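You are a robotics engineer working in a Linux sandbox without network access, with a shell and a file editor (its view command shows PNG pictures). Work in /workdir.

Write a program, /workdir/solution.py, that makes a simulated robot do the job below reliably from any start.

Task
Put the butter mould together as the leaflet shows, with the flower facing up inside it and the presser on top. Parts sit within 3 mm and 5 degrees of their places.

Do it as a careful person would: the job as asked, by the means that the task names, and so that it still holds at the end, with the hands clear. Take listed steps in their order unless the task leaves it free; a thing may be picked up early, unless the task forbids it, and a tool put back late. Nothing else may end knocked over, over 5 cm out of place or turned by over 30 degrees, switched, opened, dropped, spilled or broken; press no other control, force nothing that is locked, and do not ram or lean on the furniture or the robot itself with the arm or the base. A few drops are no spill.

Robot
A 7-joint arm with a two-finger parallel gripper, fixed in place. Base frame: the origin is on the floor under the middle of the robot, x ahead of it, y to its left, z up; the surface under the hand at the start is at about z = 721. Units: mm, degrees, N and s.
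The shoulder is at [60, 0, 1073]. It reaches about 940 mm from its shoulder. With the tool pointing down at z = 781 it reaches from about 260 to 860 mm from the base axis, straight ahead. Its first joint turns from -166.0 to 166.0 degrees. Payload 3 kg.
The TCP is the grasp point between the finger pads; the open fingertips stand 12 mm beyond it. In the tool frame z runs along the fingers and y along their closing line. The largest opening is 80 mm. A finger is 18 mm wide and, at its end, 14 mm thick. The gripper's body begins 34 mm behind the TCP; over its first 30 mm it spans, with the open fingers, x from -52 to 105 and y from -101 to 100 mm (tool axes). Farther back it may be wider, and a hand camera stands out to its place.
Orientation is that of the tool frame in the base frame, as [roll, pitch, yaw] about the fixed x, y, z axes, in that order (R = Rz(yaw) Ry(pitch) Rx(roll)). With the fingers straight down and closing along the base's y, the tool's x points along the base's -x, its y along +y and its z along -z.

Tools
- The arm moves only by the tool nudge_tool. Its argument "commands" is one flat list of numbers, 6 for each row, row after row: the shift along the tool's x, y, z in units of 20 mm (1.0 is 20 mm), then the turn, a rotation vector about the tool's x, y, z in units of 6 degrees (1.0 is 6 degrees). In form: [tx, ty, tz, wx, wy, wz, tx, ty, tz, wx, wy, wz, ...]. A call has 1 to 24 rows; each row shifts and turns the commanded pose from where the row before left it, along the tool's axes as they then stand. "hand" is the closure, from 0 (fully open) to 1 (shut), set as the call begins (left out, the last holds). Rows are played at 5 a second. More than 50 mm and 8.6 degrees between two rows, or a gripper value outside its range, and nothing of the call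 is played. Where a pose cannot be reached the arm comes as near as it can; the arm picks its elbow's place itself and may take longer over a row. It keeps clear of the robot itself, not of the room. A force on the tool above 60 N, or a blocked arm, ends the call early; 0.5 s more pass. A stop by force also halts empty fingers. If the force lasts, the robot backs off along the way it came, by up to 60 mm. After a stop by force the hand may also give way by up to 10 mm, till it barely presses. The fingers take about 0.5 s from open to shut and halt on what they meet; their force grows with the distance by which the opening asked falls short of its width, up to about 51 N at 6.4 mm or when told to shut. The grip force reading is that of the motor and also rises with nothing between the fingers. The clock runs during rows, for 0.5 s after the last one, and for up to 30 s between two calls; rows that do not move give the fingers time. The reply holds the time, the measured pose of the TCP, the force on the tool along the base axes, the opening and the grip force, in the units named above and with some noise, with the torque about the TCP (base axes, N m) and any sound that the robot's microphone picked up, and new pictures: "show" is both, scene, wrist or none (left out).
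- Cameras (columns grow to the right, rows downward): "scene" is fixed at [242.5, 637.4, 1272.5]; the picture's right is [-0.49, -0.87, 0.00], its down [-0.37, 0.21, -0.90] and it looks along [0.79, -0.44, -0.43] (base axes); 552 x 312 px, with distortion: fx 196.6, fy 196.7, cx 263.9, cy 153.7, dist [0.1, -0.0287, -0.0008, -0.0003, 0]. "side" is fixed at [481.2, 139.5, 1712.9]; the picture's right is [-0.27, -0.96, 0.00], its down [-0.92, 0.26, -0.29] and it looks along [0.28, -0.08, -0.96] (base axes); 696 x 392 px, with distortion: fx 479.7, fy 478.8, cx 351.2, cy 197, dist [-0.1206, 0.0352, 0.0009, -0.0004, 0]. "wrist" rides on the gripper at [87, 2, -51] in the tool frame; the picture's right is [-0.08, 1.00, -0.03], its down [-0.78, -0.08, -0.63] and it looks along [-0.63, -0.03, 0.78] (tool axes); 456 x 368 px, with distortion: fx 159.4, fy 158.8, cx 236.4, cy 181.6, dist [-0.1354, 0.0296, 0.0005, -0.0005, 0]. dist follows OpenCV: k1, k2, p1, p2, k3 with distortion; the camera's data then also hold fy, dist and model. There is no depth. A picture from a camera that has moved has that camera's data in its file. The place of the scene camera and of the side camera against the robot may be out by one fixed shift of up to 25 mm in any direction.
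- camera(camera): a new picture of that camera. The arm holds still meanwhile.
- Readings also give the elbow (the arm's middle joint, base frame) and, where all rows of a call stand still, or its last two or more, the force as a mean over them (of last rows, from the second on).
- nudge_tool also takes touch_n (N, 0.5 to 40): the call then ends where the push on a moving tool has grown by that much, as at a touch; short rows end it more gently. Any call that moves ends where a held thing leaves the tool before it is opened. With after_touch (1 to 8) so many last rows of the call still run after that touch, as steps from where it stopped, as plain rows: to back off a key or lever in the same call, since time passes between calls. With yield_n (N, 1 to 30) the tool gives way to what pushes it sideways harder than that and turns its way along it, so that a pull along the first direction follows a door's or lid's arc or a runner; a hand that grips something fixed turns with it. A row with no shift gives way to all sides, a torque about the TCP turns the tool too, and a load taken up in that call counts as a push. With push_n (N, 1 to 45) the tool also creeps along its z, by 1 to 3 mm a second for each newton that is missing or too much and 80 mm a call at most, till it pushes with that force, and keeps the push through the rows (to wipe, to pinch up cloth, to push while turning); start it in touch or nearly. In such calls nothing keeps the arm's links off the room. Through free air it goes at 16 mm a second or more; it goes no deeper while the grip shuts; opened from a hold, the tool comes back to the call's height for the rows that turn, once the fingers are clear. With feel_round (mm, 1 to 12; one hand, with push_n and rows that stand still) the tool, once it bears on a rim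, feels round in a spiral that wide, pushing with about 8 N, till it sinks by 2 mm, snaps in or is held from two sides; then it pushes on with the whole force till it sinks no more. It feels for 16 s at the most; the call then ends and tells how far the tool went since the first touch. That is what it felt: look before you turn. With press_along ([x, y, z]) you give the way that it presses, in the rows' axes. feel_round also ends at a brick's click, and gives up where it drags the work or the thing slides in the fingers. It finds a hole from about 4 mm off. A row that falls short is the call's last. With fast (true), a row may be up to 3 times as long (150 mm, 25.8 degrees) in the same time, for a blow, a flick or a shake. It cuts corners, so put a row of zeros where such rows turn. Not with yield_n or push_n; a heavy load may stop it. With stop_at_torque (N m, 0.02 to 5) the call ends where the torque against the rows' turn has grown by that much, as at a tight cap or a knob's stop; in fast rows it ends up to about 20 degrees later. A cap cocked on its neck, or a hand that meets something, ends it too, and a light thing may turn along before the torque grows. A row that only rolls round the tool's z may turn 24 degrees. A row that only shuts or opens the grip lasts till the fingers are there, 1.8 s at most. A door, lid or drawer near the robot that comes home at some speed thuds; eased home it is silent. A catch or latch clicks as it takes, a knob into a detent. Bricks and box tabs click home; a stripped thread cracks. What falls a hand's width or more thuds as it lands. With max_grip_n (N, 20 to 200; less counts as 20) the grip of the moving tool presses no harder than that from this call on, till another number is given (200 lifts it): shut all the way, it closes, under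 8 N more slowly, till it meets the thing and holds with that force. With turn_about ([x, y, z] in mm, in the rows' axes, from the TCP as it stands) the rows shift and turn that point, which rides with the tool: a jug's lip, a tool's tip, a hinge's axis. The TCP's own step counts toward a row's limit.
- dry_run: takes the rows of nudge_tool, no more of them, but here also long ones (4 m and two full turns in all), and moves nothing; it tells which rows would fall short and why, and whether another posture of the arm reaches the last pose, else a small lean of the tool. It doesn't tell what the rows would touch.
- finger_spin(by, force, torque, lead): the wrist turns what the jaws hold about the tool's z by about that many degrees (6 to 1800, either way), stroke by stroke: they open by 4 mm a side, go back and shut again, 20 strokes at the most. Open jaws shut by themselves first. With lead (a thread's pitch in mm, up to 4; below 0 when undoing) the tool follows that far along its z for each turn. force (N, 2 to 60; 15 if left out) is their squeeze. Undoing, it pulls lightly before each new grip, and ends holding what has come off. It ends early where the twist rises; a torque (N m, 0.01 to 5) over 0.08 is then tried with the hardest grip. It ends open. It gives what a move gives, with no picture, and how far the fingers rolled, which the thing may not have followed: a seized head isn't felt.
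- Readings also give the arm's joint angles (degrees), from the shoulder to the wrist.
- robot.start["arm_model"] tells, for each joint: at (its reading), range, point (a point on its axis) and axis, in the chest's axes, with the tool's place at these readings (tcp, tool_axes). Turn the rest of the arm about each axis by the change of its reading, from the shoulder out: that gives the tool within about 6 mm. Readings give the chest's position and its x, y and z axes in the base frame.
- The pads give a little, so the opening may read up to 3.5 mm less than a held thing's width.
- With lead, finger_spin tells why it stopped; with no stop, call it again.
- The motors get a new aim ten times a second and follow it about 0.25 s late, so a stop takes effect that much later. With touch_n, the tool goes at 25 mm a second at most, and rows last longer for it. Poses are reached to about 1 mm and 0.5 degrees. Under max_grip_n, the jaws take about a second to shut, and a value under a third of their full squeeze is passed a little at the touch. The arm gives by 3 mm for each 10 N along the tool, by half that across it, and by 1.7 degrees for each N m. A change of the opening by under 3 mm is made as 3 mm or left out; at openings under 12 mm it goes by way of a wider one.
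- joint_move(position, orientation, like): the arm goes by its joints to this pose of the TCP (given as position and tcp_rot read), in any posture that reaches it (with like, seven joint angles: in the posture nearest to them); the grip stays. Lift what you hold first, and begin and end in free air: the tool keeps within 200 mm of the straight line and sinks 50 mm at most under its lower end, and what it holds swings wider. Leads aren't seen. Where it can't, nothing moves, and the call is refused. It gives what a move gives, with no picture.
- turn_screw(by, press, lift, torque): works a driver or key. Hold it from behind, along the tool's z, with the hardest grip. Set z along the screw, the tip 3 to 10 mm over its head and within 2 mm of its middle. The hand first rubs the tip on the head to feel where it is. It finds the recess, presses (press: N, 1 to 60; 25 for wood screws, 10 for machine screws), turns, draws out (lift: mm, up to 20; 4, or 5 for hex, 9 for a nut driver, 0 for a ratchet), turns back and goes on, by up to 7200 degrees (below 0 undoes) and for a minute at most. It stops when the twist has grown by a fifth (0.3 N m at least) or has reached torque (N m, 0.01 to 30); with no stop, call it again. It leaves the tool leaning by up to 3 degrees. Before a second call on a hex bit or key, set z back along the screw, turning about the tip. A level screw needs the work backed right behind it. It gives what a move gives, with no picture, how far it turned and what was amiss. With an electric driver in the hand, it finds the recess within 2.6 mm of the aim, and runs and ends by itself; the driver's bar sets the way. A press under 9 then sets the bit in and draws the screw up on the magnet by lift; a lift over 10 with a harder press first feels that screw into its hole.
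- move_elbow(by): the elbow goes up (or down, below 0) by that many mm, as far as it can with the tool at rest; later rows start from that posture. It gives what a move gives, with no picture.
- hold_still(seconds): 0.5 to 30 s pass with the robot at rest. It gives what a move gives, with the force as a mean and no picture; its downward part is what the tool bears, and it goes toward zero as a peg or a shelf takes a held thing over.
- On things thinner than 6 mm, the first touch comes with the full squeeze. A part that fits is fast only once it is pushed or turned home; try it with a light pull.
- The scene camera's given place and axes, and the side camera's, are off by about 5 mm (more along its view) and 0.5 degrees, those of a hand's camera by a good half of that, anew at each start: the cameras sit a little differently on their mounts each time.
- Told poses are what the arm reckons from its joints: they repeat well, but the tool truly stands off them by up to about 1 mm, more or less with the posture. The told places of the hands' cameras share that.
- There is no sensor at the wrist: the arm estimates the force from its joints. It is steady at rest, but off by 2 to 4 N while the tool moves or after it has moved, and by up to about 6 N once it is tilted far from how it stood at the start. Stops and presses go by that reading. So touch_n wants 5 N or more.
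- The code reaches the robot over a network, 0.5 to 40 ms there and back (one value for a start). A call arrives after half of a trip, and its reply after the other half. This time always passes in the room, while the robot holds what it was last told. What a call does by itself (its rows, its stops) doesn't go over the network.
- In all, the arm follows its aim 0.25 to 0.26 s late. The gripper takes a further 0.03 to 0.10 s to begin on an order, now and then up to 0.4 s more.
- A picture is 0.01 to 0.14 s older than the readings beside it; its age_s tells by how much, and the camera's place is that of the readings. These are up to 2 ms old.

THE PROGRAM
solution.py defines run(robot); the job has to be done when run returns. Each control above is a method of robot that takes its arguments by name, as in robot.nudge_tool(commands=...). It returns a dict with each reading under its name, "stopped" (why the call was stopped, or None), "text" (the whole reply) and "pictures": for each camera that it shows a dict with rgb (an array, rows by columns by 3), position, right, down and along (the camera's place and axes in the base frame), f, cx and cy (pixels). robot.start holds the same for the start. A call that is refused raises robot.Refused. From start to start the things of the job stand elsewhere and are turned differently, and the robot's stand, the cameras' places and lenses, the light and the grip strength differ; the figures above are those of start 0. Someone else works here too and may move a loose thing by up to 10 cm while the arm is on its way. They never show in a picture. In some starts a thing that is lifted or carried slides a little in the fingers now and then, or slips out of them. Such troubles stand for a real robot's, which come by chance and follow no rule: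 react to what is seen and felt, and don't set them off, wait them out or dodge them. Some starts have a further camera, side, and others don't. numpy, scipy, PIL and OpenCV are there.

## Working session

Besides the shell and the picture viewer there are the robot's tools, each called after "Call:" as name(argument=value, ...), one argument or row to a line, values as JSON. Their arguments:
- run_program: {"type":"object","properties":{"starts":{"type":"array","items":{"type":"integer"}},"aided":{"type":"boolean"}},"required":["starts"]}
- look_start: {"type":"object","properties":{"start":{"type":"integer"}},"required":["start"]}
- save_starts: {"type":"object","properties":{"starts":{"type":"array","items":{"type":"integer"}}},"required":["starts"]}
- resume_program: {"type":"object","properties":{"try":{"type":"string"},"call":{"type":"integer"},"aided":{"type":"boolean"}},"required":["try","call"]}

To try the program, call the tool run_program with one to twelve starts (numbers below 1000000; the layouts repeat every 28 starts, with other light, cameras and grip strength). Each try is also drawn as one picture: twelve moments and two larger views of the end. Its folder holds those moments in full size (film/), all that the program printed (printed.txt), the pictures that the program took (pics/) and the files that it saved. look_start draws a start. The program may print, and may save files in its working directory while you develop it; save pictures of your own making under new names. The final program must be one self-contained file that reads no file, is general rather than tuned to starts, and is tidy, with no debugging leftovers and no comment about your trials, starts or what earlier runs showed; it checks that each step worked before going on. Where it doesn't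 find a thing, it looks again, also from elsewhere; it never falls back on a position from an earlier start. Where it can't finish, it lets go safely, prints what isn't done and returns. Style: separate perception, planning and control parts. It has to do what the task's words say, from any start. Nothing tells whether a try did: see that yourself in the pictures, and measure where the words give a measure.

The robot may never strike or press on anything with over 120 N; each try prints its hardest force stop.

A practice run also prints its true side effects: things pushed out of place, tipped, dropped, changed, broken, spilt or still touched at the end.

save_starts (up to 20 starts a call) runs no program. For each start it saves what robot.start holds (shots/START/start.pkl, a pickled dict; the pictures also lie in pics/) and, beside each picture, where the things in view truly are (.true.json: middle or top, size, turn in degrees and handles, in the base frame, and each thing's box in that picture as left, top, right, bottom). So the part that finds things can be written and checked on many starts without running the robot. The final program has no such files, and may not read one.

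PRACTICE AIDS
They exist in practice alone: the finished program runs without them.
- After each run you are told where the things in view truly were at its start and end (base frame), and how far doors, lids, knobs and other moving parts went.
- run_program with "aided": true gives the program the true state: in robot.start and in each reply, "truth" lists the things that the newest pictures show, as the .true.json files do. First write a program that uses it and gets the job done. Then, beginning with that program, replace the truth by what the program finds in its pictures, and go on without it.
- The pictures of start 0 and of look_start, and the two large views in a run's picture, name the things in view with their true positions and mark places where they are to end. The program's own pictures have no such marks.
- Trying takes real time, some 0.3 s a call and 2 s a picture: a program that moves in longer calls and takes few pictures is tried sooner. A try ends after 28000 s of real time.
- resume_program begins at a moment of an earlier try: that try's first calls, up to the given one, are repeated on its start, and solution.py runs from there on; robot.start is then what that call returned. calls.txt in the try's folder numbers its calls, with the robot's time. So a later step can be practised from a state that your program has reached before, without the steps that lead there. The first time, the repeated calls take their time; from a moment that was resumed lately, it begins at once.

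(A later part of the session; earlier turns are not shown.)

View /workdir/v/a.png

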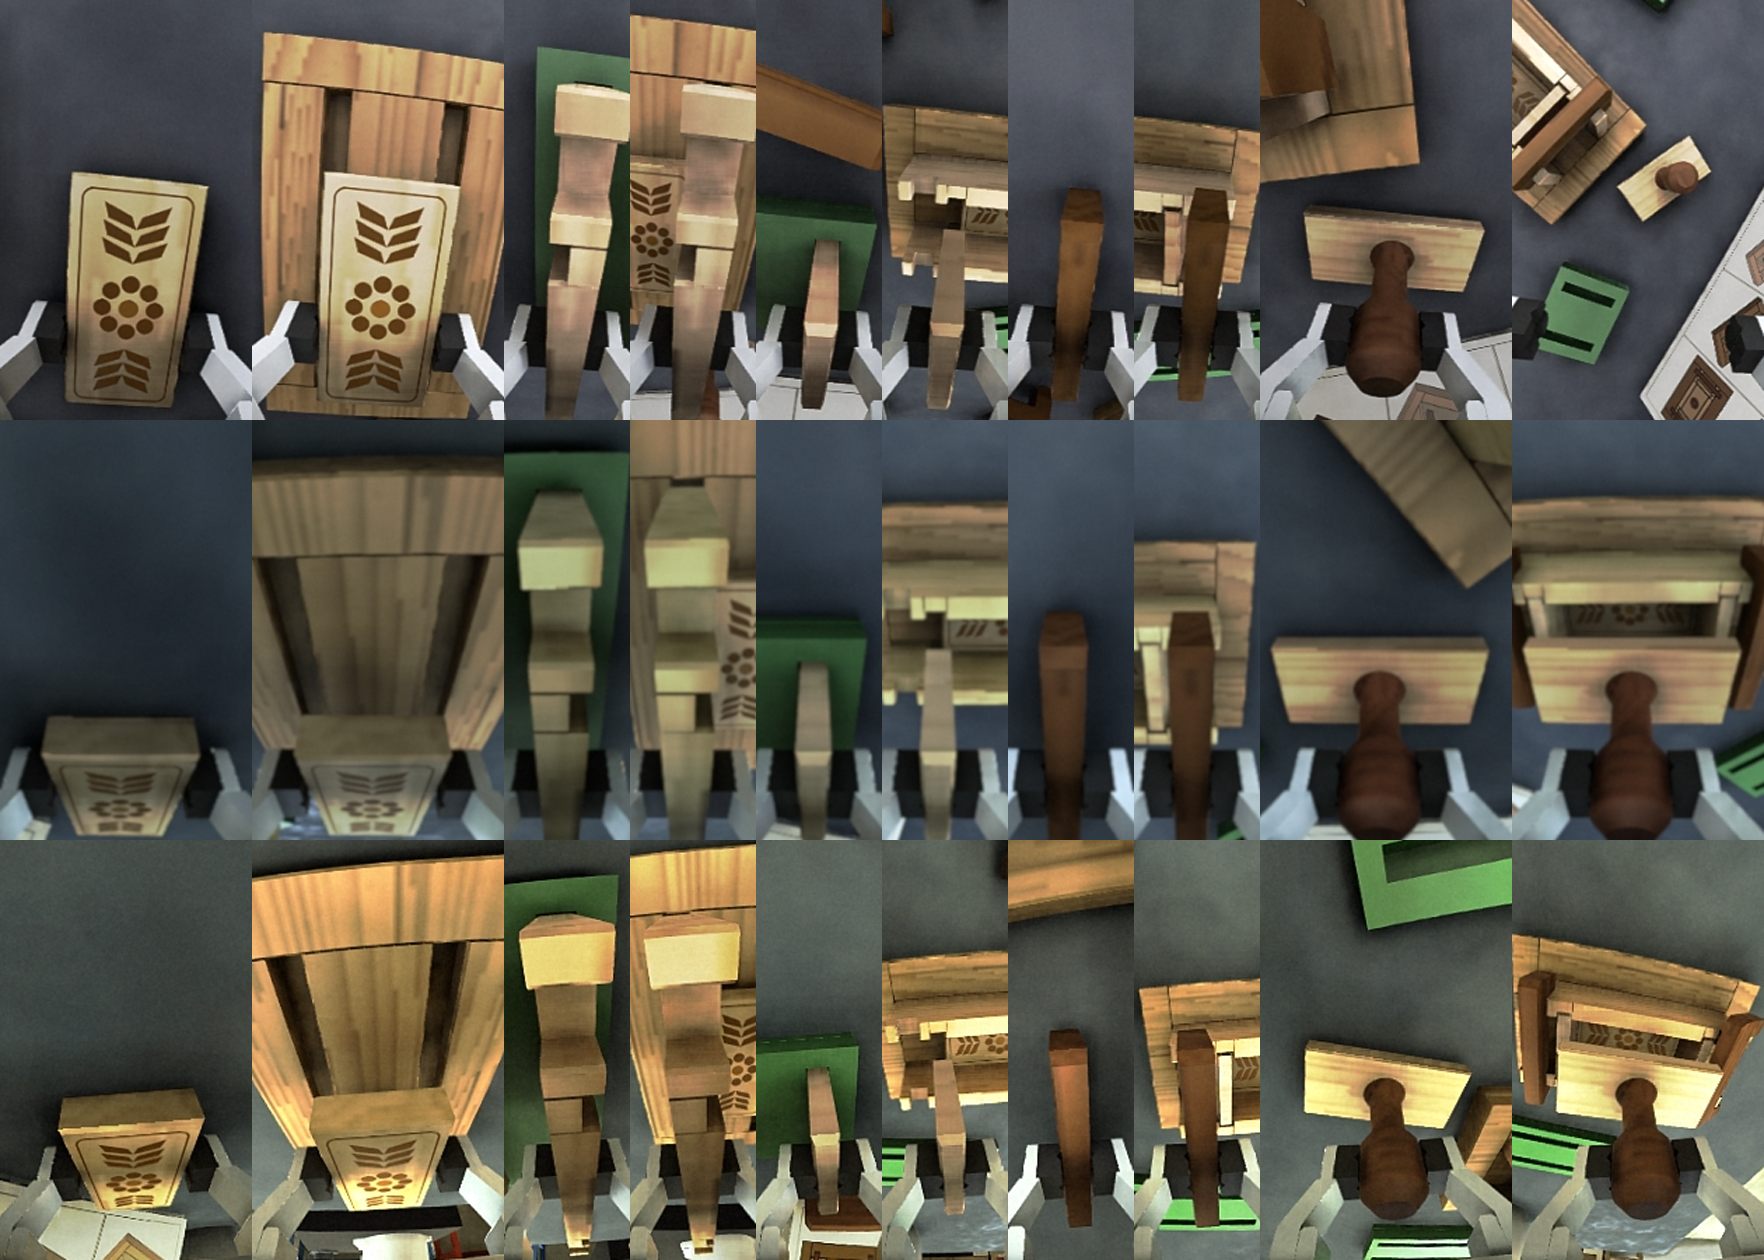

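```bash
cd /workdir && ls && ls src dev && wc -l src/*.py && cat build.sh && cat src/00_head.py src/10_kit.py
```

```text
build.sh
dev
pics
runs
shots
solution.py
src
start0
tr.py
v
dev:
S.py
cal.py
cal23.pkl
col.py
crops.py
det.py
dims.py
dims2.py
dr.py
faces.py
first.py
geo.py
held.py
leaf.py
lib0.py
par.sh
rect.py
sheet.py
show.py
slide.py
tone.py
tools.py
wrap_log.py
wrap_truth.py

src:
00_head.py
10_kit.py
20_view.py
30_find.py
35_scene.py
40_plan.py
50_arm.py
60_job.py
  208 src/00_head.py
  146 src/10_kit.py
  289 src/20_view.py
  208 src/30_find.py
  174 src/35_scene.py
  256 src/40_plan.py
   82 src/50_arm.py
  240 src/60_job.py
 1603 total
#!/bin/bash
cd /workdir; cat src/*.py > solution.py; for w in "$@"; do cat dev/wrap_$w.py >> solution.py; done; python3 -c "import ast;ast.parse(open('solution.py').read())"; wc -l solution.py
"""Puts the butter mould together in the leaflet's order: flower plate, sides, ends, yokes, presser.

Perception fits models of the parts to the wrist camera's pictures, planning chooses grips, views
and paths that are in reach and clear of things, and control moves the arm and checks each step.
Lengths are in mm and angles in degrees; poses are 4 x 4 matrices in the base frame.
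"""
from collections import namedtuple
from functools import cached_property

import cv2
import numpy as np
from scipy.spatial import ConvexHull
from scipy.spatial.transform import Rotation

# ======================================================================================
# Geometry
# ======================================================================================

X, Y, Z = np.eye(3)
WOOD, BROWN, GREEN, PAPER = range(4)


def twist(six):
    """The pose of a shift and a rotation vector, or one for each row of them."""
    six = np.asarray(six, float)
    poses = np.zeros(six.shape[:-1] + (4, 4))
    poses[..., :3, :3] = Rotation.from_rotvec(six[..., 3:], degrees=True).as_matrix()
    poses[..., :3, 3], poses[..., 3, 3] = six[..., :3], 1
    return poses


def shift(x=0.0, y=0.0, z=0.0):
    return twist(np.stack(np.broadcast_arrays(x, y, z, 0, 0, 0), -1))


def turn(vectors):
    return twist(np.concatenate([np.zeros_like(vectors), vectors], -1))


def turn_of(pose):
    return Rotation.from_matrix(pose[..., :3, :3]).as_rotvec(degrees=True)


inverse = np.linalg.inv


def apply(poses, points):
    """The points moved by a pose, or by each of many."""
    moved = np.asarray(points) @ np.swapaxes(poses[..., :3, :3], -1, -2)
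    return moved + (poses[:3, 3] if poses.ndim == 2 else poses[:, None, :3, 3])


def combined(first, second):
    """Each of the first poses times each of the second."""
    return (np.reshape(first, (-1, 1, 4, 4)) @ np.reshape(second, (-1, 4, 4))).reshape(-1, 4, 4)


def raised(poses, by):
    return shift(z=by) @ poses


def dot(a, b):
    return np.einsum("...i,...i", a, b)


def across(vectors, axes):
    """The direction of the vectors' share that is square to the axes."""
    return unit(vectors - axes * dot(vectors, axes)[..., None])


def ramp(values, zero, one):
    return np.clip((values - zero) / (one - zero), 0, 1)


def unit(vectors):
    return vectors / (np.sqrt(dot(vectors, vectors))[..., None] + 1e-12)


def bearing(vector):
    return np.degrees(np.arctan2(vector[1], vector[0]))


def direction(angle):
    return np.array([np.cos(np.radians(angle)), np.sin(np.radians(angle)), 0.0])


def wrap(angle):
    return (angle + 180) % 360 - 180


def angle_between(a, b):
    return np.degrees(np.arccos(np.clip(dot(a, b), -1, 1)))


def swing(a, b):
    """The rotation vector of the least turn that takes direction a to direction b."""
    return unit(np.cross(a, b + 1e-5 * Y)) * angle_between(a, b)[..., None]


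def apart(a, b):
    """The distance and the angle between two poses."""
    return np.linalg.norm(a[:3, 3] - b[:3, 3]), np.linalg.norm(turn_of(inverse(a) @ b))


def grid(*axes):
    return np.stack(np.meshgrid(*axes, indexing="ij"), -1).reshape(-1, len(axes)).astype(float)


def steps(reach, step):
    count = int(round(reach / step))
    return np.arange(-count, count + 1) * step


def thinned(rows, count):
    return rows[np.unique(np.linspace(0, len(rows) - 1, count).astype(int))]


def in_batches(function, rows, size=1000):
    return np.concatenate([function(some) for some in np.split(rows, np.arange(size, len(rows), size))])


class Solid:
    """A convex piece of a shape."""

    def __init__(self, corners, colour=WOOD):
        self.corners, self.colour = np.asarray(corners, float), colour
        self.hull = ConvexHull(self.corners)
        self.planes = np.unique(self.hull.equations.round(5) + 0.0, axis=0)

    def distance(self, points):
        """About how far the points lie outside; negative inside."""
        return (self.planes[:, :3] @ points.T + self.planes[:, 3:]).max(0)

    def edges(self):
        """Each edge's two ends, and the normals of its two faces."""
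        normals = self.hull.equations[:, :3]
        for i, neighbours in enumerate(self.hull.neighbors):
            for k, j in enumerate(neighbours):
                if i < j and normals[i] @ normals[j] < 0.9999:
                    yield *self.corners[np.delete(self.hull.simplices[i], k)], normals[i], normals[j]

    def entry(self, eye, points):
        """At what share of the way from the eye to each point this piece begins; 1 where it isn't in the way."""
        at_eye = (self.planes[:, :3] @ eye + self.planes[:, 3])[:, None]
        at_point = self.planes[:, :3] @ points.T + self.planes[:, 3:]
        crossing = at_eye / (at_eye - at_point + 1e-12)
        enters = np.where(at_eye >= at_point, crossing, 0).max(0, initial=0)
        leaves = np.where(at_eye < at_point, crossing, 1).min(0, initial=1)
        return np.where(enters < leaves, enters, 1.0)


class Shape:
    """A union of convex pieces, with points spread along its true edges and over its faces."""

    EDGE_STEP = 2.5

    def __init__(self, solids, face_step=6.0):
        self.solids = solids
        corners = np.vstack([s.corners for s in solids])
        self.low, self.high = corners.min(0), corners.max(0)
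        self.corners = corners[ConvexHull(corners).vertices]
        edges = [np.vstack([self._along(*edge) for edge in s.edges()]) for s in solids]
        self.points, self.tangents, self.normals_a, self.normals_b = np.split(np.vstack(edges), 4, axis=1)
        self.colours = np.repeat([s.colour for s in solids], [len(e) for e in edges])
        faces = [self._over(s, face_step) for s in solids]
        self.skin, self.skin_normals = np.split(np.vstack(faces), 2, axis=1)
        self.skin_colours = np.repeat([s.colour for s in solids], [len(f) for f in faces])

    def distance(self, points):
        return np.min([s.distance(points) for s in self.solids], axis=0)

    def _along(self, start, end, a, b):
        count = max(1, int(round(np.linalg.norm(end - start) / self.EDGE_STEP)))
        points = start + np.outer((np.arange(count) + 0.5) / count, end - start)
        free = np.ones(count, bool)
        for own, other in ((a, b), (b, a)):
            free &= self.distance(points + 0.3 * across(other, own) - 0.01 * own) > 0
        return np.hstack([points, np.tile(np.r_[unit(end - start), a, b], (count, 1))])[free]

    def _over(self, solid, step):
        rows = []
        for plane in solid.planes:
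            normal = plane[:3]
            corners = solid.corners[np.abs(solid.corners @ normal + plane[3]) < 0.02]
            first = across(np.eye(3)[np.argmin(np.abs(normal))], normal)
            axes = np.array([first, np.cross(normal, first)])
            flat = corners @ axes.T
            counts = np.maximum(1, np.round(np.ptp(flat, axis=0) / step))
            share = grid(*[(np.arange(n) + 0.5) / n for n in counts])
            points = (flat.min(0) + share * np.ptp(flat, axis=0)) @ axes - normal * plane[3]
            points = points[(solid.distance(points) < 0.05) & (self.distance(points + 0.2 * normal) > 0.1)]
            rows.append(np.hstack([points, np.tile(normal, (len(points), 1))]))
        return np.vstack(rows)


def box(xs, ys, zs, colour=WOOD):
    return Solid(grid(xs, ys, zs), colour)


def slab(outline, half):
    """A convex outline in x and z, with a thickness along y."""
    return [(x, y, z) for x, z in outline for y in (-half, half)]


def lathe(profile, sides=20):
    """A convex profile of radius and height, turned about z."""
    return [r * direction(a) + z * Z for r, z in profile for a in np.arange(sides) * 360 / sides]

# ======================================================================================
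# The kit and the hand. A part's frame lies in its middle, x along it and z up. All of the
# kit shares one size factor, which is measured.
# ======================================================================================

def slotted_shape(length, width, height, slot_length, slot_y, slot_width, depth, colour):
    """A block with two slots along it."""
    x, y, top = length / 2, width / 2, height / 2
    inner, outer, end, upper = slot_y - slot_width / 2, slot_y + slot_width / 2, slot_length / 2, (top - depth, top)
    solids = [box((-x, x), (-y, y), (-top, top - depth), colour), box((-end, end), (-inner, inner), upper, colour)]
    for s in (-1, 1):
        solids += [box((-end, end), (s * outer, s * y), upper, colour), box((s * end, s * x), (-y, y), upper, colour)]
    return Shape(solids, 8.0)


def side_shape():
    """A board with a notch near each end, and two upright grooves in its +y face."""
    solids = [box((-49.5, 49.5), (-6, 6), (-33, 33))]
    for s in (-1, 1):
        solids += [box((s * 49.5, s * 60.6), (-6, 1.5), (-33, 33)), box((s * 60.6, s * 67.3), (-6, 6), (-33, 33)),
                   box((s * 67.3, s * 82.6), (-6, 6), (-33, 21)), box((s * 82.6, s * 90), (-6, 6), (-33, 33))]
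    return Shape(solids)


def end_shape():
    outline = [(a * x, b * z) for a in (-1, 1) for b in (-1, 1) for x, z in ((29, 26.2), (27.2, 28))]
    return Shape([Solid(slab(outline, 5))])


def yoke_shape():
    bar = [(s * x, z) for s in (-1, 1) for x, z in ((51, -4), (51, 16), (46, 21))]
    leg = [(37.6, -4), (51, -4), (51, -18.5), (48.5, -21), (39.3, -21), (37.6, -15)]
    return Shape([Solid(slab(o, 6.8), BROWN) for o in (bar, leg, [(-x, z) for x, z in leg])], 5.0)


def presser_shape():
    return Shape([box((-48.8, 48.8), (-23.6, 23.6), (-41, -28)),
                  Solid(lathe([(9, -28), (9, 8)]), BROWN),
                  Solid(lathe([(9, 8), (13.8, 12), (13.8, 34), (8, 41)]), BROWN)])


SHAPES = {
    "board": slotted_shape(228.6, 138.9, 22, 182.5, 31, 14.5, 10, WOOD),
    "long stand": slotted_shape(200, 100, 18, 181.6, 30, 13, 12, GREEN),
    "short stand": slotted_shape(80, 100, 18, 59.6, 30, 11.1, 12, GREEN),
    "leaflet": Shape([Solid(apply(turn(-36 * X), grid((-200, 200), (-1, 1), (-156, 156))), PAPER)], 20.0),
    "plate": Shape([box((-48.8, 48.8), (-23.7, 23.7), (-8, 7.2))]),
    "side": side_shape(),
    "end": end_shape(),
    "yoke": yoke_shape(),
    "presser": presser_shape(),
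}

ORDER = ("plate", "side", "side", "end", "end", "yoke", "yoke", "presser")
NOMINAL_TABLE, NOMINAL_SIZE = 721.0, 0.96
SEAT_TOLERANCE = (3.0, 5.0)
HALF_TURN = turn(180 * Z)
STANDS = {"side": "long stand", "end": "short stand"}
STAND_SLOT_Y, STAND_SLOT_FLOOR, STAND_SLOT_DEPTH = 30.0, -3.0, 12.0

# The directions of a part that point up in the ways that it can lie, the upright way first.
UPS = {"plate": [Z, Y, X], "side": [Z, Y, X], "end": [Z, Y], "yoke": [Z, Y, -Z, X],
       "presser": [Z, unit(Y - 0.16 * Z), unit(X - 0.56 * Z)]}

# A part's place in the board's frame; its twin's place is half a turn round the board.
SEATS = {
    "plate": shift(z=19),
    "side": shift(0, -31, 34),
    "end": shift(55, 0, 39) @ turn(90 * Z),
    "yoke": shift(75, 0, 60) @ turn(90 * Z),
    "presser": shift(z=68),
}
# How far above its place a part begins to go in.
ENTRIES = {"plate": 0.0, "side": 10.0, "end": 56.0, "yoke": 17.0, "presser": 40.0}

# Where the fingers can take a part: the closing line, the width there, and the points between the pads.
HOLDS = {
    "plate": [(Y, 48, grid(steps(39, 13), [0], [0])), (Z, 16, grid([-36, 0, 36], [-12, 0, 12], [0]))],
    "side": [(Y, 12, grid(steps(38, 19), [0], [-19, 19])), (Y, 12, grid([-76, 76], [0], [-20, 10])),
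             (Z, 66, grid([-55, -30, 0, 30, 55], [0], [0]))],
    "end": [(Y, 10, grid([-16, 0, 16], [0], [-15, 0, 15])), (X, 58, grid([0], [0], [-17, 0, 17])),
            (Z, 56, grid([-17, 0, 17], [0], [0]))],
    "yoke": [(Y, 14, grid(steps(42, 14), [0], [9])), (Y, 14, grid([-44, 44], [0], [-9])),
             (Z, 25, grid([-25, 0, 25], [0], [8.5])), (Z, 42, grid([-43, 43], [0], [0]))],
    "presser": [(direction(a), 27.6, grid([0], [0], [24])) for a in range(0, 180, 15)],
}

FINGERTIP, WIDEST_GAP = 12.0, 80.0
PALM = box((-36, 36), (-104, 104), (-110, -34))
DOWN = turn(180 * Y)


def finger_solids(gap):
    """The two fingers in the tool frame."""
    tip = [(x, y, z) for x in (-9, 9) for y, z in ((0, FINGERTIP), (14, FINGERTIP), (0, -8), (16, -8))]
    root = [(x, y, z) for x in (-11, 11) for y, z in ((0, -8), (16, -8), (0, -36), (28, -26), (28, -36))]
    return [Solid([(x, s * (y + gap / 2), z) for x, y, z in piece]) for s in (-1, 1) for piece in (tip, root)]


def hand_solids(camera):
    """What follows behind the fingers in the tool frame: the palm, the camera on its bracket, and the wrist."""
    x, y, _ = camera
    return [box((-33, 33), (-102, 102), (-105, -34)), box((-52, x + 20), (y - 25, y + 25), (-105, -34)),
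            Solid(lathe([(60, -105), (60, -290)], 12))]


class Body:
    """A thing on the table. Its pose is in the base frame, or in the tool frame while it is held."""

    def __init__(self, kind, pose, size):
        self.kind, self.shape, self.pose, self.size = kind, SHAPES[kind], pose, size
        self.held = False

    def at(self, pose):
        return Body(self.kind, pose, self.size)

    def pose_in(self, view):
        return view.tool @ self.pose if self.held else self.pose

    def pivot(self, poses):
        """From the body in these poses to the axes in which it may stray: level ones, or the tool's if it is held."""
        return inverse(poses) if self.held else turn(swing(Z, poses[..., 2, :3]))

    @property
    def middle(self):
        return self.pose[:3, 3]

    @property
    def half(self):
        return -self.shape.low * self.size

    def corners(self):
        return apply(self.pose, self.shape.corners * self.size)

    def cloud(self):
        """Points all over its surface."""
        return apply(self.pose, np.vstack([self.shape.points[::2], self.shape.skin]) * self.size)

    def distance(self, points):
        return self.shape.distance(apply(inverse(self.pose), points) / self.size) * self.size



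def lacking(kinds, bodies):
    """Those of the listed kinds that the bodies don't account for."""
    return [kind for i, kind in enumerate(kinds) if kinds[:i + 1].count(kind) > sum(body.kind == kind for body in bodies)]
```

```bash
cd /workdir && cat src/20_view.py src/30_find.py
```

```text
# ======================================================================================
# Perception
# ======================================================================================

FAR = 3000.0


def tool_pose(reply):
    pose = shift(*reply["position"])
    pose[:3, :3] = Rotation.from_euler("xyz", reply["tcp_rot"], degrees=True).as_matrix()
    return pose


def camera_pose(picture):
    pose = shift(*picture["position"])
    axes = np.column_stack([picture["right"], picture["down"], picture["along"]])
    pose[:3, :3] = Rotation.from_matrix(axes).as_matrix()
    return pose


def sample(image, pixels):
    """The image's values between its pixels."""
    flat = np.asarray(pixels, np.float32).reshape(-1, 2)
    rows = np.resize(flat, (len(flat) // 1024 + 1, 1024, 2))
    values = cv2.remap(image, rows, None, cv2.INTER_LINEAR, borderMode=cv2.BORDER_REPLICATE)
    return values.reshape((-1,) + image.shape[2:])[:len(flat)].reshape(pixels.shape[:-1] + image.shape[2:])


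class Lens:
    """The wrist camera: its optics, its told place on the tool, and how far it truly sits from that."""

    def __init__(self, reply):
        picture = reply["pictures"]["wrist"]
        self.focal = np.array([picture["f"], picture.get("fy", picture["f"])])
        self.centre = np.array([picture["cx"], picture["cy"]])
        self.distortion = np.asarray(picture.get("dist", np.zeros(5)), float)
        self.extent = np.array(picture["rgb"].shape[1::-1])
        self.told = inverse(tool_pose(reply)) @ camera_pose(picture)
        self.error, self.grey = np.eye(4), None
        pixels = np.reshape(np.meshgrid(*map(np.arange, self.extent)), (2, -1))
        flat = np.zeros(pixels.shape)
        for _ in range(50):
            flat = np.clip(flat + 0.5 * (pixels - self._distort(flat)) / self.focal[:, None], -3, 3)
        self.rays = unit(np.vstack([flat, np.ones(flat.shape[1])]).T).reshape(*self.extent[::-1], 3)
        solved = np.hypot(*(pixels - self._distort(flat))) < 0.5
        self.widest = min(np.hypot(*flat)[solved].max(), 1.7)

    @property
    def mount(self):
        return self.told @ self.error

    def _distort(self, flat):
        k1, k2, p1, p2, k3 = self.distortion
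        x, y = flat
        r = x * x + y * y
        gain = 1 + r * (k1 + r * (k2 + r * k3))
        bent = np.array([x * gain + 2 * p1 * x * y + p2 * (r + 2 * x * x), y * gain + 2 * p2 * x * y + p1 * (r + 2 * y * y)])
        return bent * self.focal[:, None] + self.centre[:, None]

    def project(self, points):
        """The pixels of points in the camera's frame, and which of them are in the picture."""
        x, y, z = points.reshape(-1, 3).T
        flat = np.clip(np.array([x, y]) / np.maximum(z, 1.0), -3, 3)
        pixels = self._distort(flat)
        inside = ((pixels > 2) & (pixels < self.extent[:, None] - 3)).all(0) & (z > 10) & ((flat ** 2).sum(0) < self.widest ** 2)
        return pixels.T.reshape(points.shape[:-1] + (2,)), inside.reshape(points.shape[:-1])


class View:
    """A wrist picture, with where the hand was."""

    def __init__(self, reply, lens):
        picture = reply["pictures"]["wrist"]
        self.lens, self.tool, self.told = lens, tool_pose(reply), camera_pose(picture)
        self.rgb = cv2.GaussianBlur(np.asarray(picture["rgb"], np.float32), (0, 0), 0.5)
        self.hand = finger_solids(reply["finger_gap"]) + [PALM]

    @property
    def camera(self):
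        return self.told @ self.lens.error

    @property
    def eye(self):
        return self.camera[:3, 3]

    def project(self, points):
        return self.lens.project(apply(inverse(self.camera), points))

    def free_way(self, points, bodies):
        """The share of the way to each point that is free of the hand and the bodies."""
        share = np.ones(len(points))
        eye, rays = self.eye, unit(points - self.eye)
        local = apply(inverse(self.tool), np.vstack([eye, points]))
        for solid in self.hand:
            share = np.minimum(share, solid.entry(local[0], local[1:]))
        for body in bodies:
            pose = body.pose_in(self)
            way = pose[:3, 3] - eye
            near = np.flatnonzero(way @ way - (rays @ way) ** 2 < body.half @ body.half)
            local = apply(inverse(pose), np.vstack([eye, points[near]])) / body.size
            for solid in body.shape.solids if len(near) else ():
                share[near] = np.minimum(share[near], solid.entry(local[0], local[1:]))
        return share

    def shows(self, points, bodies):
        """Which of the points are in the picture, and behind neither the hand nor the bodies."""
        shown = self.project(points)[1]
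        shown[shown] = self.free_way(points[shown], bodies) == 1
        return shown

    def depth(self, bodies):
        """A picture of how far it is to the hand or the nearest body."""
        rays = unit(self.lens.rays[1::3, 1::3]) * FAR
        share = self.free_way(apply(self.camera, rays.reshape(-1, 3)), bodies).reshape(rays.shape[:2])
        return np.kron(share * FAR, np.ones((3, 3))).astype(np.float32)

    @cached_property
    def tones(self):
        """Each pixel's brightness, red over green and green over blue: logarithms, against the table's."""
        red, green, blue = np.moveaxis(np.log((self.rgb + 6) / (self.lens.grey + 6)), -1, 0)
        return np.dstack([(red + green + blue) / 3, red - green, green - blue]).astype(np.float32)

    @cached_property
    def colours(self):
        """How much each pixel looks like WOOD, BROWN, GREEN and PAPER."""
        light, red, yellow = np.moveaxis(self.tones, -1, 0)
        tint, glare = np.abs(red) + np.abs(yellow), np.maximum(light - 0.3, 0)
        return np.array([ramp(red + yellow + glare / 2, 0.21, 0.35) * ramp(red + glare / 2, -0.08, 0),
                         ramp(red, 0.12, 0.22) * ramp(light, 0.6, 0.3),
                         ramp(red, -0.02, -0.09) * ramp(yellow, 0.12, 0.28),
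                         ramp(light, 0.15, 0.35) * ramp(tint, 0.5, 0.35)])

    @cached_property
    def masks(self):
        """A picture of the kit's colours, without grain and shading."""
        return np.dstack(self.colours[[WOOD, GREEN]] * 100 + 50).astype(np.float32)


class Outline:
    """The edges of a body that a view should show, and where the view does show them."""

    def __init__(self, view, body, bodies):
        self.view, self.body = view, body
        shape, pose = body.shape, body.pose_in(view)
        to_eye = unit(apply(inverse(pose), view.eye) - shape.points * body.size)
        a, b = (to_eye * shape.normals_a).sum(1), (to_eye * shape.normals_b).sum(1)
        sharp = (shape.normals_a * shape.normals_b).sum(1) < 0.75
        rim = a * b < 0
        index = np.flatnonzero(rim | (sharp & (a > 0)))
        proud = apply(pose, shape.points[index] * body.size + 0.1 * (shape.normals_a + shape.normals_b)[index])
        index = index[view.shows(proud, [body] + [o for o in bodies if o is not body])]
        self.points, self.rim = shape.points[index], rim[index]
        pixels = self.pixels()
        along = view.project(apply(pose, (self.points + shape.tangents[index]) * body.size))[0] - pixels
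        self.normals = unit(along) @ np.array([[0.0, 1.0], [-1.0, 0.0]])
        self.worth = np.minimum(np.linalg.norm(along, axis=1), 1.5) * np.where(self.rim, 1.0, 0.5)
        self.worth *= self._distinctness(pixels, along)
        self.found, self.contrast = pixels, np.zeros(len(pixels))

    def _distinctness(self, pixels, along):
        """Less than 1 where another edge runs so close beside that the two blur into one."""
        if not len(pixels):
            return 1.0
        way = pixels[None] - pixels[:, None]
        across = np.abs(np.einsum("ijk,ik->ij", way, self.normals))
        level = np.abs(np.einsum("ijk,ik->ij", way, unit(along))) < 1.3 * np.linalg.norm(along, axis=1)[:, None]
        beside = level & (across < 2.6) & (np.abs(self.normals @ self.normals.T) > 0.9)
        return 1 / (1 + (np.where(beside, across, 0).max(1) / np.where(self.rim, 1.0, 0.4)) ** 2)

    def pixels(self):
        return self.view.project(apply(self.body.pose_in(self.view), self.points * self.body.size))[0]

    def measure(self, reach):
        """Looks across each edge, so many pixels far, for the likeliest step in colour; if far, for the rim alone."""
        pixels, offsets, coarse = self.pixels(), steps(reach + 1.5, 0.5), reach > 4
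        line = pixels[:, None] + offsets[:, None] * self.normals[:, None]
        along = self.normals[:, None, ::-1] * (1, -1)
        colours = sum(sample(self.view.masks if coarse else self.view.rgb, line + k * along) for k in (-1, 0, 1)) / 3
        slope = np.linalg.norm(colours[:, 3:] - colours[:, :-3], axis=-1) / 1.5
        offsets = (offsets[3:] + offsets[:-3]) / 2
        contrast = slope / (np.linalg.norm(colours[:, 3:] + colours[:, :-3], axis=-1) / 2 + 40)
        peak = (slope[:, 1:-1] >= slope[:, :-2]) & (slope[:, 1:-1] > slope[:, 2:])
        merit = peak * np.minimum(contrast[:, 1:-1], 0.3) * np.exp(-(offsets[1:-1] / reach) ** 2)
        row, best = np.arange(len(pixels)), merit.argmax(1) + 1
        before, here, after = slope[row, best - 1], slope[row, best], slope[row, best + 1]
        fine = np.clip(0.5 * (after - before) / (2 * here - before - after + 1e-6), -0.5, 0.5)
        self.found = pixels + (offsets[best] + 0.5 * fine)[:, None] * self.normals
        self.contrast = contrast[row, best] * peak[row, best - 1] * (self.rim if coarse else 1)

    def misses(self):
        return ((self.found - self.pixels()) * self.normals).sum(1)

    def slopes(self):
        """The edge points in the base frame, and by how many pixels each moves across its edge per mm."""
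        points = apply(self.body.pose_in(self.view), self.points * self.body.size)
        moved = self.view.project(points[:, None] + 0.01 * np.eye(3))[0] - self.view.project(points)[0][:, None]
        return points, np.einsum("ijk,ik->ij", moved, self.normals) / 0.01


def effect(frame, points, slopes):
    """How the edge points move in the picture with each shift along, and turn about, a frame's axes."""
    slopes = slopes @ frame[:3, :3]
    return np.hstack([slopes, np.radians(np.cross(apply(inverse(frame), points), slopes))])


def trust(outline, misses, reach):
    """The weight of each measured edge point."""
    return outline.worth * np.clip(outline.contrast / 0.12, 0, 1) ** 2 / (1 + (misses / (0.3 * reach)) ** 2) ** 2


def fit(views, group, bodies, freedom, reaches=(4, 3, 2, 1.5, 1.5)):
    """Moves a group of bodies as one until its edges lie on those in the views.

    freedom says how far the first body may be off: three shifts and three turns.
    """
    total, outlines, stale = np.zeros(6), [], True
    prior, pivot = np.diag(1 / np.square(freedom)), group[0].pivot(group[0].pose)
    for reach in reaches:
        if stale:
            outlines, drawn = [Outline(v, b, bodies) for v in views for b in group], total.copy()
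            outlines = [o for o in outlines if len(o.points)]
        for outline in outlines:
            outline.measure(reach)
        for _ in range(2):
            normal, pull = prior.copy(), -prior @ total
            for outline in outlines:
                rows, misses = effect(group[0].pose_in(outline.view) @ pivot, *outline.slopes()), outline.misses()
                weighted = rows.T * trust(outline, misses, reach)
                normal, pull = normal + weighted @ rows, pull + weighted @ misses
            step = np.linalg.solve(normal, pull)
            frame = group[0].pose @ pivot
            for body in group:
                body.pose = frame @ twist(step) @ inverse(frame) @ body.pose
            total += step
        stale = np.abs(total - drawn).max() > 1


def calibrate(views, bodies, reaches):
    """Fits the camera's true mount, the kit's size, the table's height and the upright bodies' places together."""
    lens, count = views[0].lens, len(bodies)
    freedom = np.r_[[3, 3, 3, 0.4, 0.4, 0.4], 0.05, 20, [20, 20, 10] * count, [0.3, 0.3, 0.3, 0.04, 0.04, 0.04] * len(views)]
    prior, total = np.diag(1 / np.square(freedom)), np.zeros(len(freedom))
    for reach in reaches:
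        outlines = [(i, j, Outline(v, b, bodies)) for i, v in enumerate(views) for j, b in enumerate(bodies)]
        outlines = [entry for entry in outlines if len(entry[2].points)]
        for _, _, outline in outlines:
            outline.measure(reach)
        for _ in range(2):
            normal, pull = prior.copy(), -prior @ total
            for i, j, outline in outlines:
                (points, slopes), misses = outline.slopes(), outline.misses()
                growth = ((points - bodies[j].middle + bodies[j].half[2] * Z) * slopes).sum(1)
                rows = np.column_stack([-effect(views[i].camera, points, slopes), growth, slopes[:, 2],
                                        effect(bodies[j].pose, points, slopes)[:, (0, 1, 5)],
                                        -effect(views[i].tool, points, slopes)])
                own = np.r_[0:8, 8 + 3 * j + np.arange(3), 8 + 3 * count + 6 * i + np.arange(6)]
                weighted = rows.T * trust(outline, misses, reach)
                normal[np.ix_(own, own)] += weighted @ rows
                pull[own] += weighted @ misses
            step = np.linalg.solve(normal, pull)
            total += step
            lens.error = lens.error @ twist(step[:6])
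            for body, (x, y, yaw) in zip(bodies, step[8:8 + 3 * count].reshape(-1, 3)):
                body.pose = raised(body.pose @ shift(x, y) @ turn(yaw * Z), step[7] + step[6] * body.half[2])
                body.size *= 1 + step[6]
            for view, six in zip(views, step[8 + 3 * count:].reshape(-1, 6)):
                view.told = view.tool @ twist(six) @ inverse(view.tool) @ view.told
    return total


def agreement(views, body, bodies):
    """The share of a body's edges that the views show where they should be."""
    seen = due = 0.0
    for view in views:
        outline = Outline(view, body, bodies)
        if len(outline.points):
            outline.measure(2)
            worth = outline.worth * np.where(outline.rim, 1.0, 0.5)
            seen += worth @ ((np.abs(outline.misses()) < 1.2) & (outline.contrast > 0.045))
            due += worth.sum()
    return seen / (due + 2)



def in_sight(views, body, bodies):
    """Whether a good part of a body should show in at least two of the views."""
    points = apply(body.pose, (body.shape.skin + 0.2 * body.shape.skin_normals) * body.size)
    return sum(view.shows(thinned(points, 300), bodies).mean() > 0.12 for view in views) >= min(2, len(views))


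class Relief:
    """How high things stand at each place, in cells of a millimetre."""

    CORNER, CELLS = np.array([0, -900]), np.array([1300, 2000])

    def __init__(self, table, bodies):
        heights = table.heights()
        self.widened = {0: heights}
        for body in bodies:
            eye = body.middle + 1e6 * Z
            for solid in body.shape.solids:
                corners = self.cells(apply(body.pose, solid.corners * body.size))
                cells = grid(*[np.arange(c.min(), c.max() + 1) for c in corners]).astype(int)
                floor = np.column_stack([cells + self.CORNER + 0.5, np.full(len(cells), table.height)])
                local = apply(inverse(body.pose), np.vstack([eye, floor])) / body.size
                tops = eye[2] + solid.entry(local[0], local[1:]) * (table.height - eye[2])
                heights[tuple(cells.T)] = np.maximum(heights[tuple(cells.T)], tops)

    def cells(self, points):
        return tuple(np.clip((points[..., i] - self.CORNER[i]).astype(int), 0, self.CELLS[i] - 1) for i in (0, 1))

    def height(self, points, margin=0):
        """The highest thing within the margin of each point."""
        if margin not in self.widened:
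            self.widened[margin] = cv2.dilate(self.widened[0], np.ones((2 * margin + 1,) * 2))
        return self.widened[margin][self.cells(points)]

    def clearance(self, poses, cloud, margin=0):
        """For each pose, how far the cloud could sink."""
        def least(some):
            points = apply(some, cloud)
            return (points[..., 2] - self.height(points, margin)).min(1)
        return in_batches(least, poses)


class Table:
    """The table's height, how far it extends, and where things that are not of the kit stand on it."""

    STEP, CLUTTER_HEIGHT = 5, 175.0

    def __init__(self, height):
        self.height = height
        self.top = self.bare = self.clutter = np.zeros(Relief.CELLS // self.STEP, np.uint8)

    def points(self):
        return grid(*[c + np.arange(0, n, self.STEP) for c, n in zip(Relief.CORNER, Relief.CELLS)], [self.height])

    def spots(self, border=0):
        """Points all over the top, this far from its edge at least."""
        return self.points()[cv2.erode(self.top, self.disc(border)).ravel() > 0]

    def covered(self):
        return self.points()[(self.top > self.bare).ravel()]

    def heights(self):
        clutter = cv2.resize(self.clutter, None, None, self.STEP, self.STEP, cv2.INTER_NEAREST)
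        return clutter * np.float32(self.CLUTTER_HEIGHT) + np.float32(self.height)

    def disc(self, radius):
        return cv2.getStructuringElement(cv2.MORPH_ELLIPSE, (2 * radius // self.STEP + 1,) * 2)

    def grey(self, views):
        """The table's colour, which is the coolest in front of the robot."""
        points = self.points()[::11]
        points = points[np.abs(np.linalg.norm(points[:, :2], axis=1) - 600) < 200]
        colours = np.vstack([sample(view.rgb, view.project(points[view.shows(points, [])])[0]) for view in views])
        warmth = (colours[:, 0] + 6) / (colours[:, 2] + 6)
        return np.median(colours[warmth <= np.quantile(warmth, 0.6)], axis=0)

    def chart(self, views, bodies):
        points = self.points()
        warmth = np.full(len(points), np.inf)
        for view in views:
            shown = view.shows(points, bodies)
            light, red, yellow = cv2.split(cv2.GaussianBlur(view.tones, (0, 0), 1.5))
            picture = red + yellow + np.maximum(light - 0.4, 0) + np.maximum(-0.9 - light, 0)
            warmth[shown] = np.minimum(warmth[shown], sample(picture, view.project(points[shown])[0]))
        bare = np.abs(warmth) < 0.1
        warmth = (warmth - points @ np.linalg.lstsq(points[bare], warmth[bare], rcond=None)[0]).reshape(self.top.shape)
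        self.bare, taken = (cv2.morphologyEx(mask.astype(np.uint8), cv2.MORPH_OPEN, self.disc(20))
                            for mask in (warmth < 0.07, np.isfinite(warmth) & (warmth > 0.08)))
        patches = sorted(cv2.findContours(self.bare, cv2.RETR_EXTERNAL, cv2.CHAIN_APPROX_SIMPLE)[0], key=cv2.contourArea)
        self.top = cv2.fillPoly(np.zeros_like(taken), [cv2.convexHull(patch) for patch in patches[-1:]], 1)
        self.clutter = cv2.dilate(cv2.morphologyEx(taken & self.top, cv2.MORPH_OPEN, self.disc(20)), self.disc(20))


class Finder:
    """Makes, rates and improves guesses of a body's pose, by the colours in it and on both sides of its rim."""

    def __init__(self, views, body, bodies):
        self.views, self.body = views, body
        self.depths = [view.depth([other for other in bodies if other is not body]) for view in views]
        self.random = np.random.default_rng(0)
        self.probes = thinned(np.arange(len(body.shape.points)), 400 if body.held else 150)
        self.radius = np.linalg.norm(body.half)
        self.blur = np.clip(self.radius / 12, 4, 14)

    def tinge(self, points, colours):
        """How much the points have their colours, in the views where nothing known hides them.

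        Green counts for more, as the stands are largely hidden by the parts in them.
        """
        total = count = 0.0
        for view, depth in zip(self.views, self.depths):
            pixels, shown = view.project(points)
            at = tuple((pixels * shown[:, None] + 0.5).astype(int).T[::-1])
            shown &= depth[at] > np.linalg.norm(points - view.eye, axis=1)
            total, count = total + shown * view.colours[(colours, *at)], count + shown
        return np.minimum(np.where(colours == GREEN, 2.5, 1) * total / (count + 0.2), 1)

    def scatter(self, relief, spots, ups, count):
        """The likelier of many random poses: at the spots, with one of these directions up, let down onto what is there."""
        shape, size = self.body.shape, self.body.size
        spots = self.random.choice(spots, count) + self.random.uniform(-0.5, 0.5, (count, 3)) * Table.STEP
        poses = turn(np.outer(self.random.uniform(0, 360, count), Z)) @ self.random.choice(turn(swing(np.array(ups), Z)), count)
        poses[:, :3, 3] = spots
        poses[:, 2, 3] -= relief.clearance(poses, np.vstack([thinned(shape.corners, 24), thinned(shape.points, 70)]) * size)
        index = self.random.choice(len(shape.skin), 14)
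        probes = np.vstack([shape.skin[index] * size + depth * shape.skin_normals[index] for depth in (-4, 2 * self.blur)])

        def standing_out(some):
            tinges = self.tinge(apply(some, probes).reshape(-1, 3), np.tile(shape.skin_colours[index], 2 * len(some)))
            return tinges.reshape(len(some), 2, -1).mean(2) @ (1, -0.7)
        return poses[np.argsort(-in_batches(standing_out, poses))[:500 + count // 30]]

    def rate(self, poses, blur=0.0):
        """For each pose, the share of the rim that the views bear out to within blur."""
        def share(some):
            borne, due = sum(self._rim(view, depth, some, blur) for view, depth in zip(self.views, self.depths))
            return borne / (due + 4)
        return in_batches(share, poses)

    def _rim(self, view, depth, poses, blur):
        shape, lens = self.body.shape, view.lens
        points, a, b = shape.points[self.probes] * self.body.size, shape.normals_a[self.probes], shape.normals_b[self.probes]
        poses = inverse(view.camera) @ (view.tool @ poses if self.body.held else poses)
        eyes = -np.einsum("nji,nj->ni", poses[:, :3, :3], poses[:, :3, 3])
        n, k = np.nonzero((eyes @ a.T - dot(points, a)) * (eyes @ b.T - dot(points, b)) < 0)
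        rays = points[k] - eyes[n]
        far = np.sqrt(dot(rays, rays))
        out = np.cross(shape.tangents[self.probes][k], rays)
        length = np.sqrt(dot(out, out)) + 1e-9
        out *= (np.sign(dot(out, (a + b)[k])) * np.maximum(blur, 1.5 * far / lens.focal[0]) / length)[:, None]
        rays, out = (np.einsum("nij,nj->ni", poses[n, :3, :3], v) for v in (rays, out))
        (inner, inner_shown), (outer, outer_shown) = lens.project(rays - out), lens.project(rays + out)
        shown = inner_shown & outer_shown
        inner, outer = (tuple((pixels[shown] + 0.5).astype(int).T[::-1]) for pixels in (inner, outer))
        colour = shape.colours[self.probes][k[shown]]
        step = (view.tones[inner] - view.tones[outer]) * (1, 2, 2)
        evidence = view.colours[(colour, *inner)] * ramp(np.sqrt(dot(step, step)), 0.08, 0.45)
        evidence *= 1 - 0.35 * view.colours[(colour, *outer)] * (depth[outer] == FAR)
        weight = (length / far)[shown] * (depth[inner] > far[shown] - 4)
        return np.array([np.bincount(n[shown], w, len(poses)) for w in (weight * evidence, weight)])

    def peaks(self, poses, count):
        """The best of the poses, no two of them alike."""
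        poses = poses[np.argsort(-self.rate(poses, self.blur))[:2000]]
        marks = np.hstack([poses[:, :3, 3], np.abs(poses[:, :3, :3]) @ self.body.half])
        left = np.ones(len(poses), bool)
        for _ in range(count):
            if left.any():
                best = left.argmax()
                left &= np.linalg.norm(marks - marks[best], axis=1) > 2.5 * self.blur
                yield poses[best]

    def improve(self, pose, spread, blurs, count=150):
        """The best pose that is found from this one by random steps, which shrink with the blur."""
        poses, pivot = pose[None], self.body.pivot(pose)
        for blur in blurs:
            best = poses[np.argsort(-self.rate(poses, blur))[:count // 25]]
            leaps = twist(self.random.normal(size=(count, 6)) * spread * blur / blurs[0])
            poses = np.vstack([best, np.resize(best, leaps.shape) @ pivot @ leaps @ inverse(pivot)])
        return poses[self.rate(poses, blurs[-1]).argmax()]

    def best(self, poses, freedom, count):
        """The two best poses that can be reached from so many peaks among these."""
        spread = np.where(np.array(freedom) > 1, np.repeat([self.blur, np.degrees(self.blur / self.radius)], 3), 0)
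        blurs = self.blur * np.array([1, 0.8, 0.6, 0.45, 0.3])
        found = np.array([self.improve(pose, spread, blurs) for pose in self.peaks(poses, count)]).reshape(-1, 4, 4)
        return found[np.argsort(-self.rate(found, blurs[-1]))[:2]]


def carry(group, pose):
    """Moves a group of bodies as one, so that the first has this pose."""
    change = pose @ inverse(group[0].pose)
    for body in group:
        body.pose = change @ body.pose


def quality_of(finder, bodies):
    return (finder.rate(finder.body.pose[None])[0] + agreement(finder.views, finder.body, bodies)) / 2


def track(views, group, bodies, freedom):
    """Finds a group of bodies again near where it was. Returns how well the views bear out its first body."""
    first = group[0]
    finder, results = Finder(views, first, bodies), []
    for guess, bonus in ((first.pose, 0.04), (finder.improve(first.pose, 1.5 * np.array(freedom), (4, 3, 2, 1.2), 300), 0)):
        if not results or max(apart(guess, results[0][2])) > 1.5:
            carry(group, guess)
            fit(views, group, bodies, freedom)
            quality = quality_of(finder, bodies)
            results.append((quality + bonus, quality, first.pose))
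    _, quality, pose = max(results, key=lambda result: result[0])
    carry(group, pose)
    return quality
```

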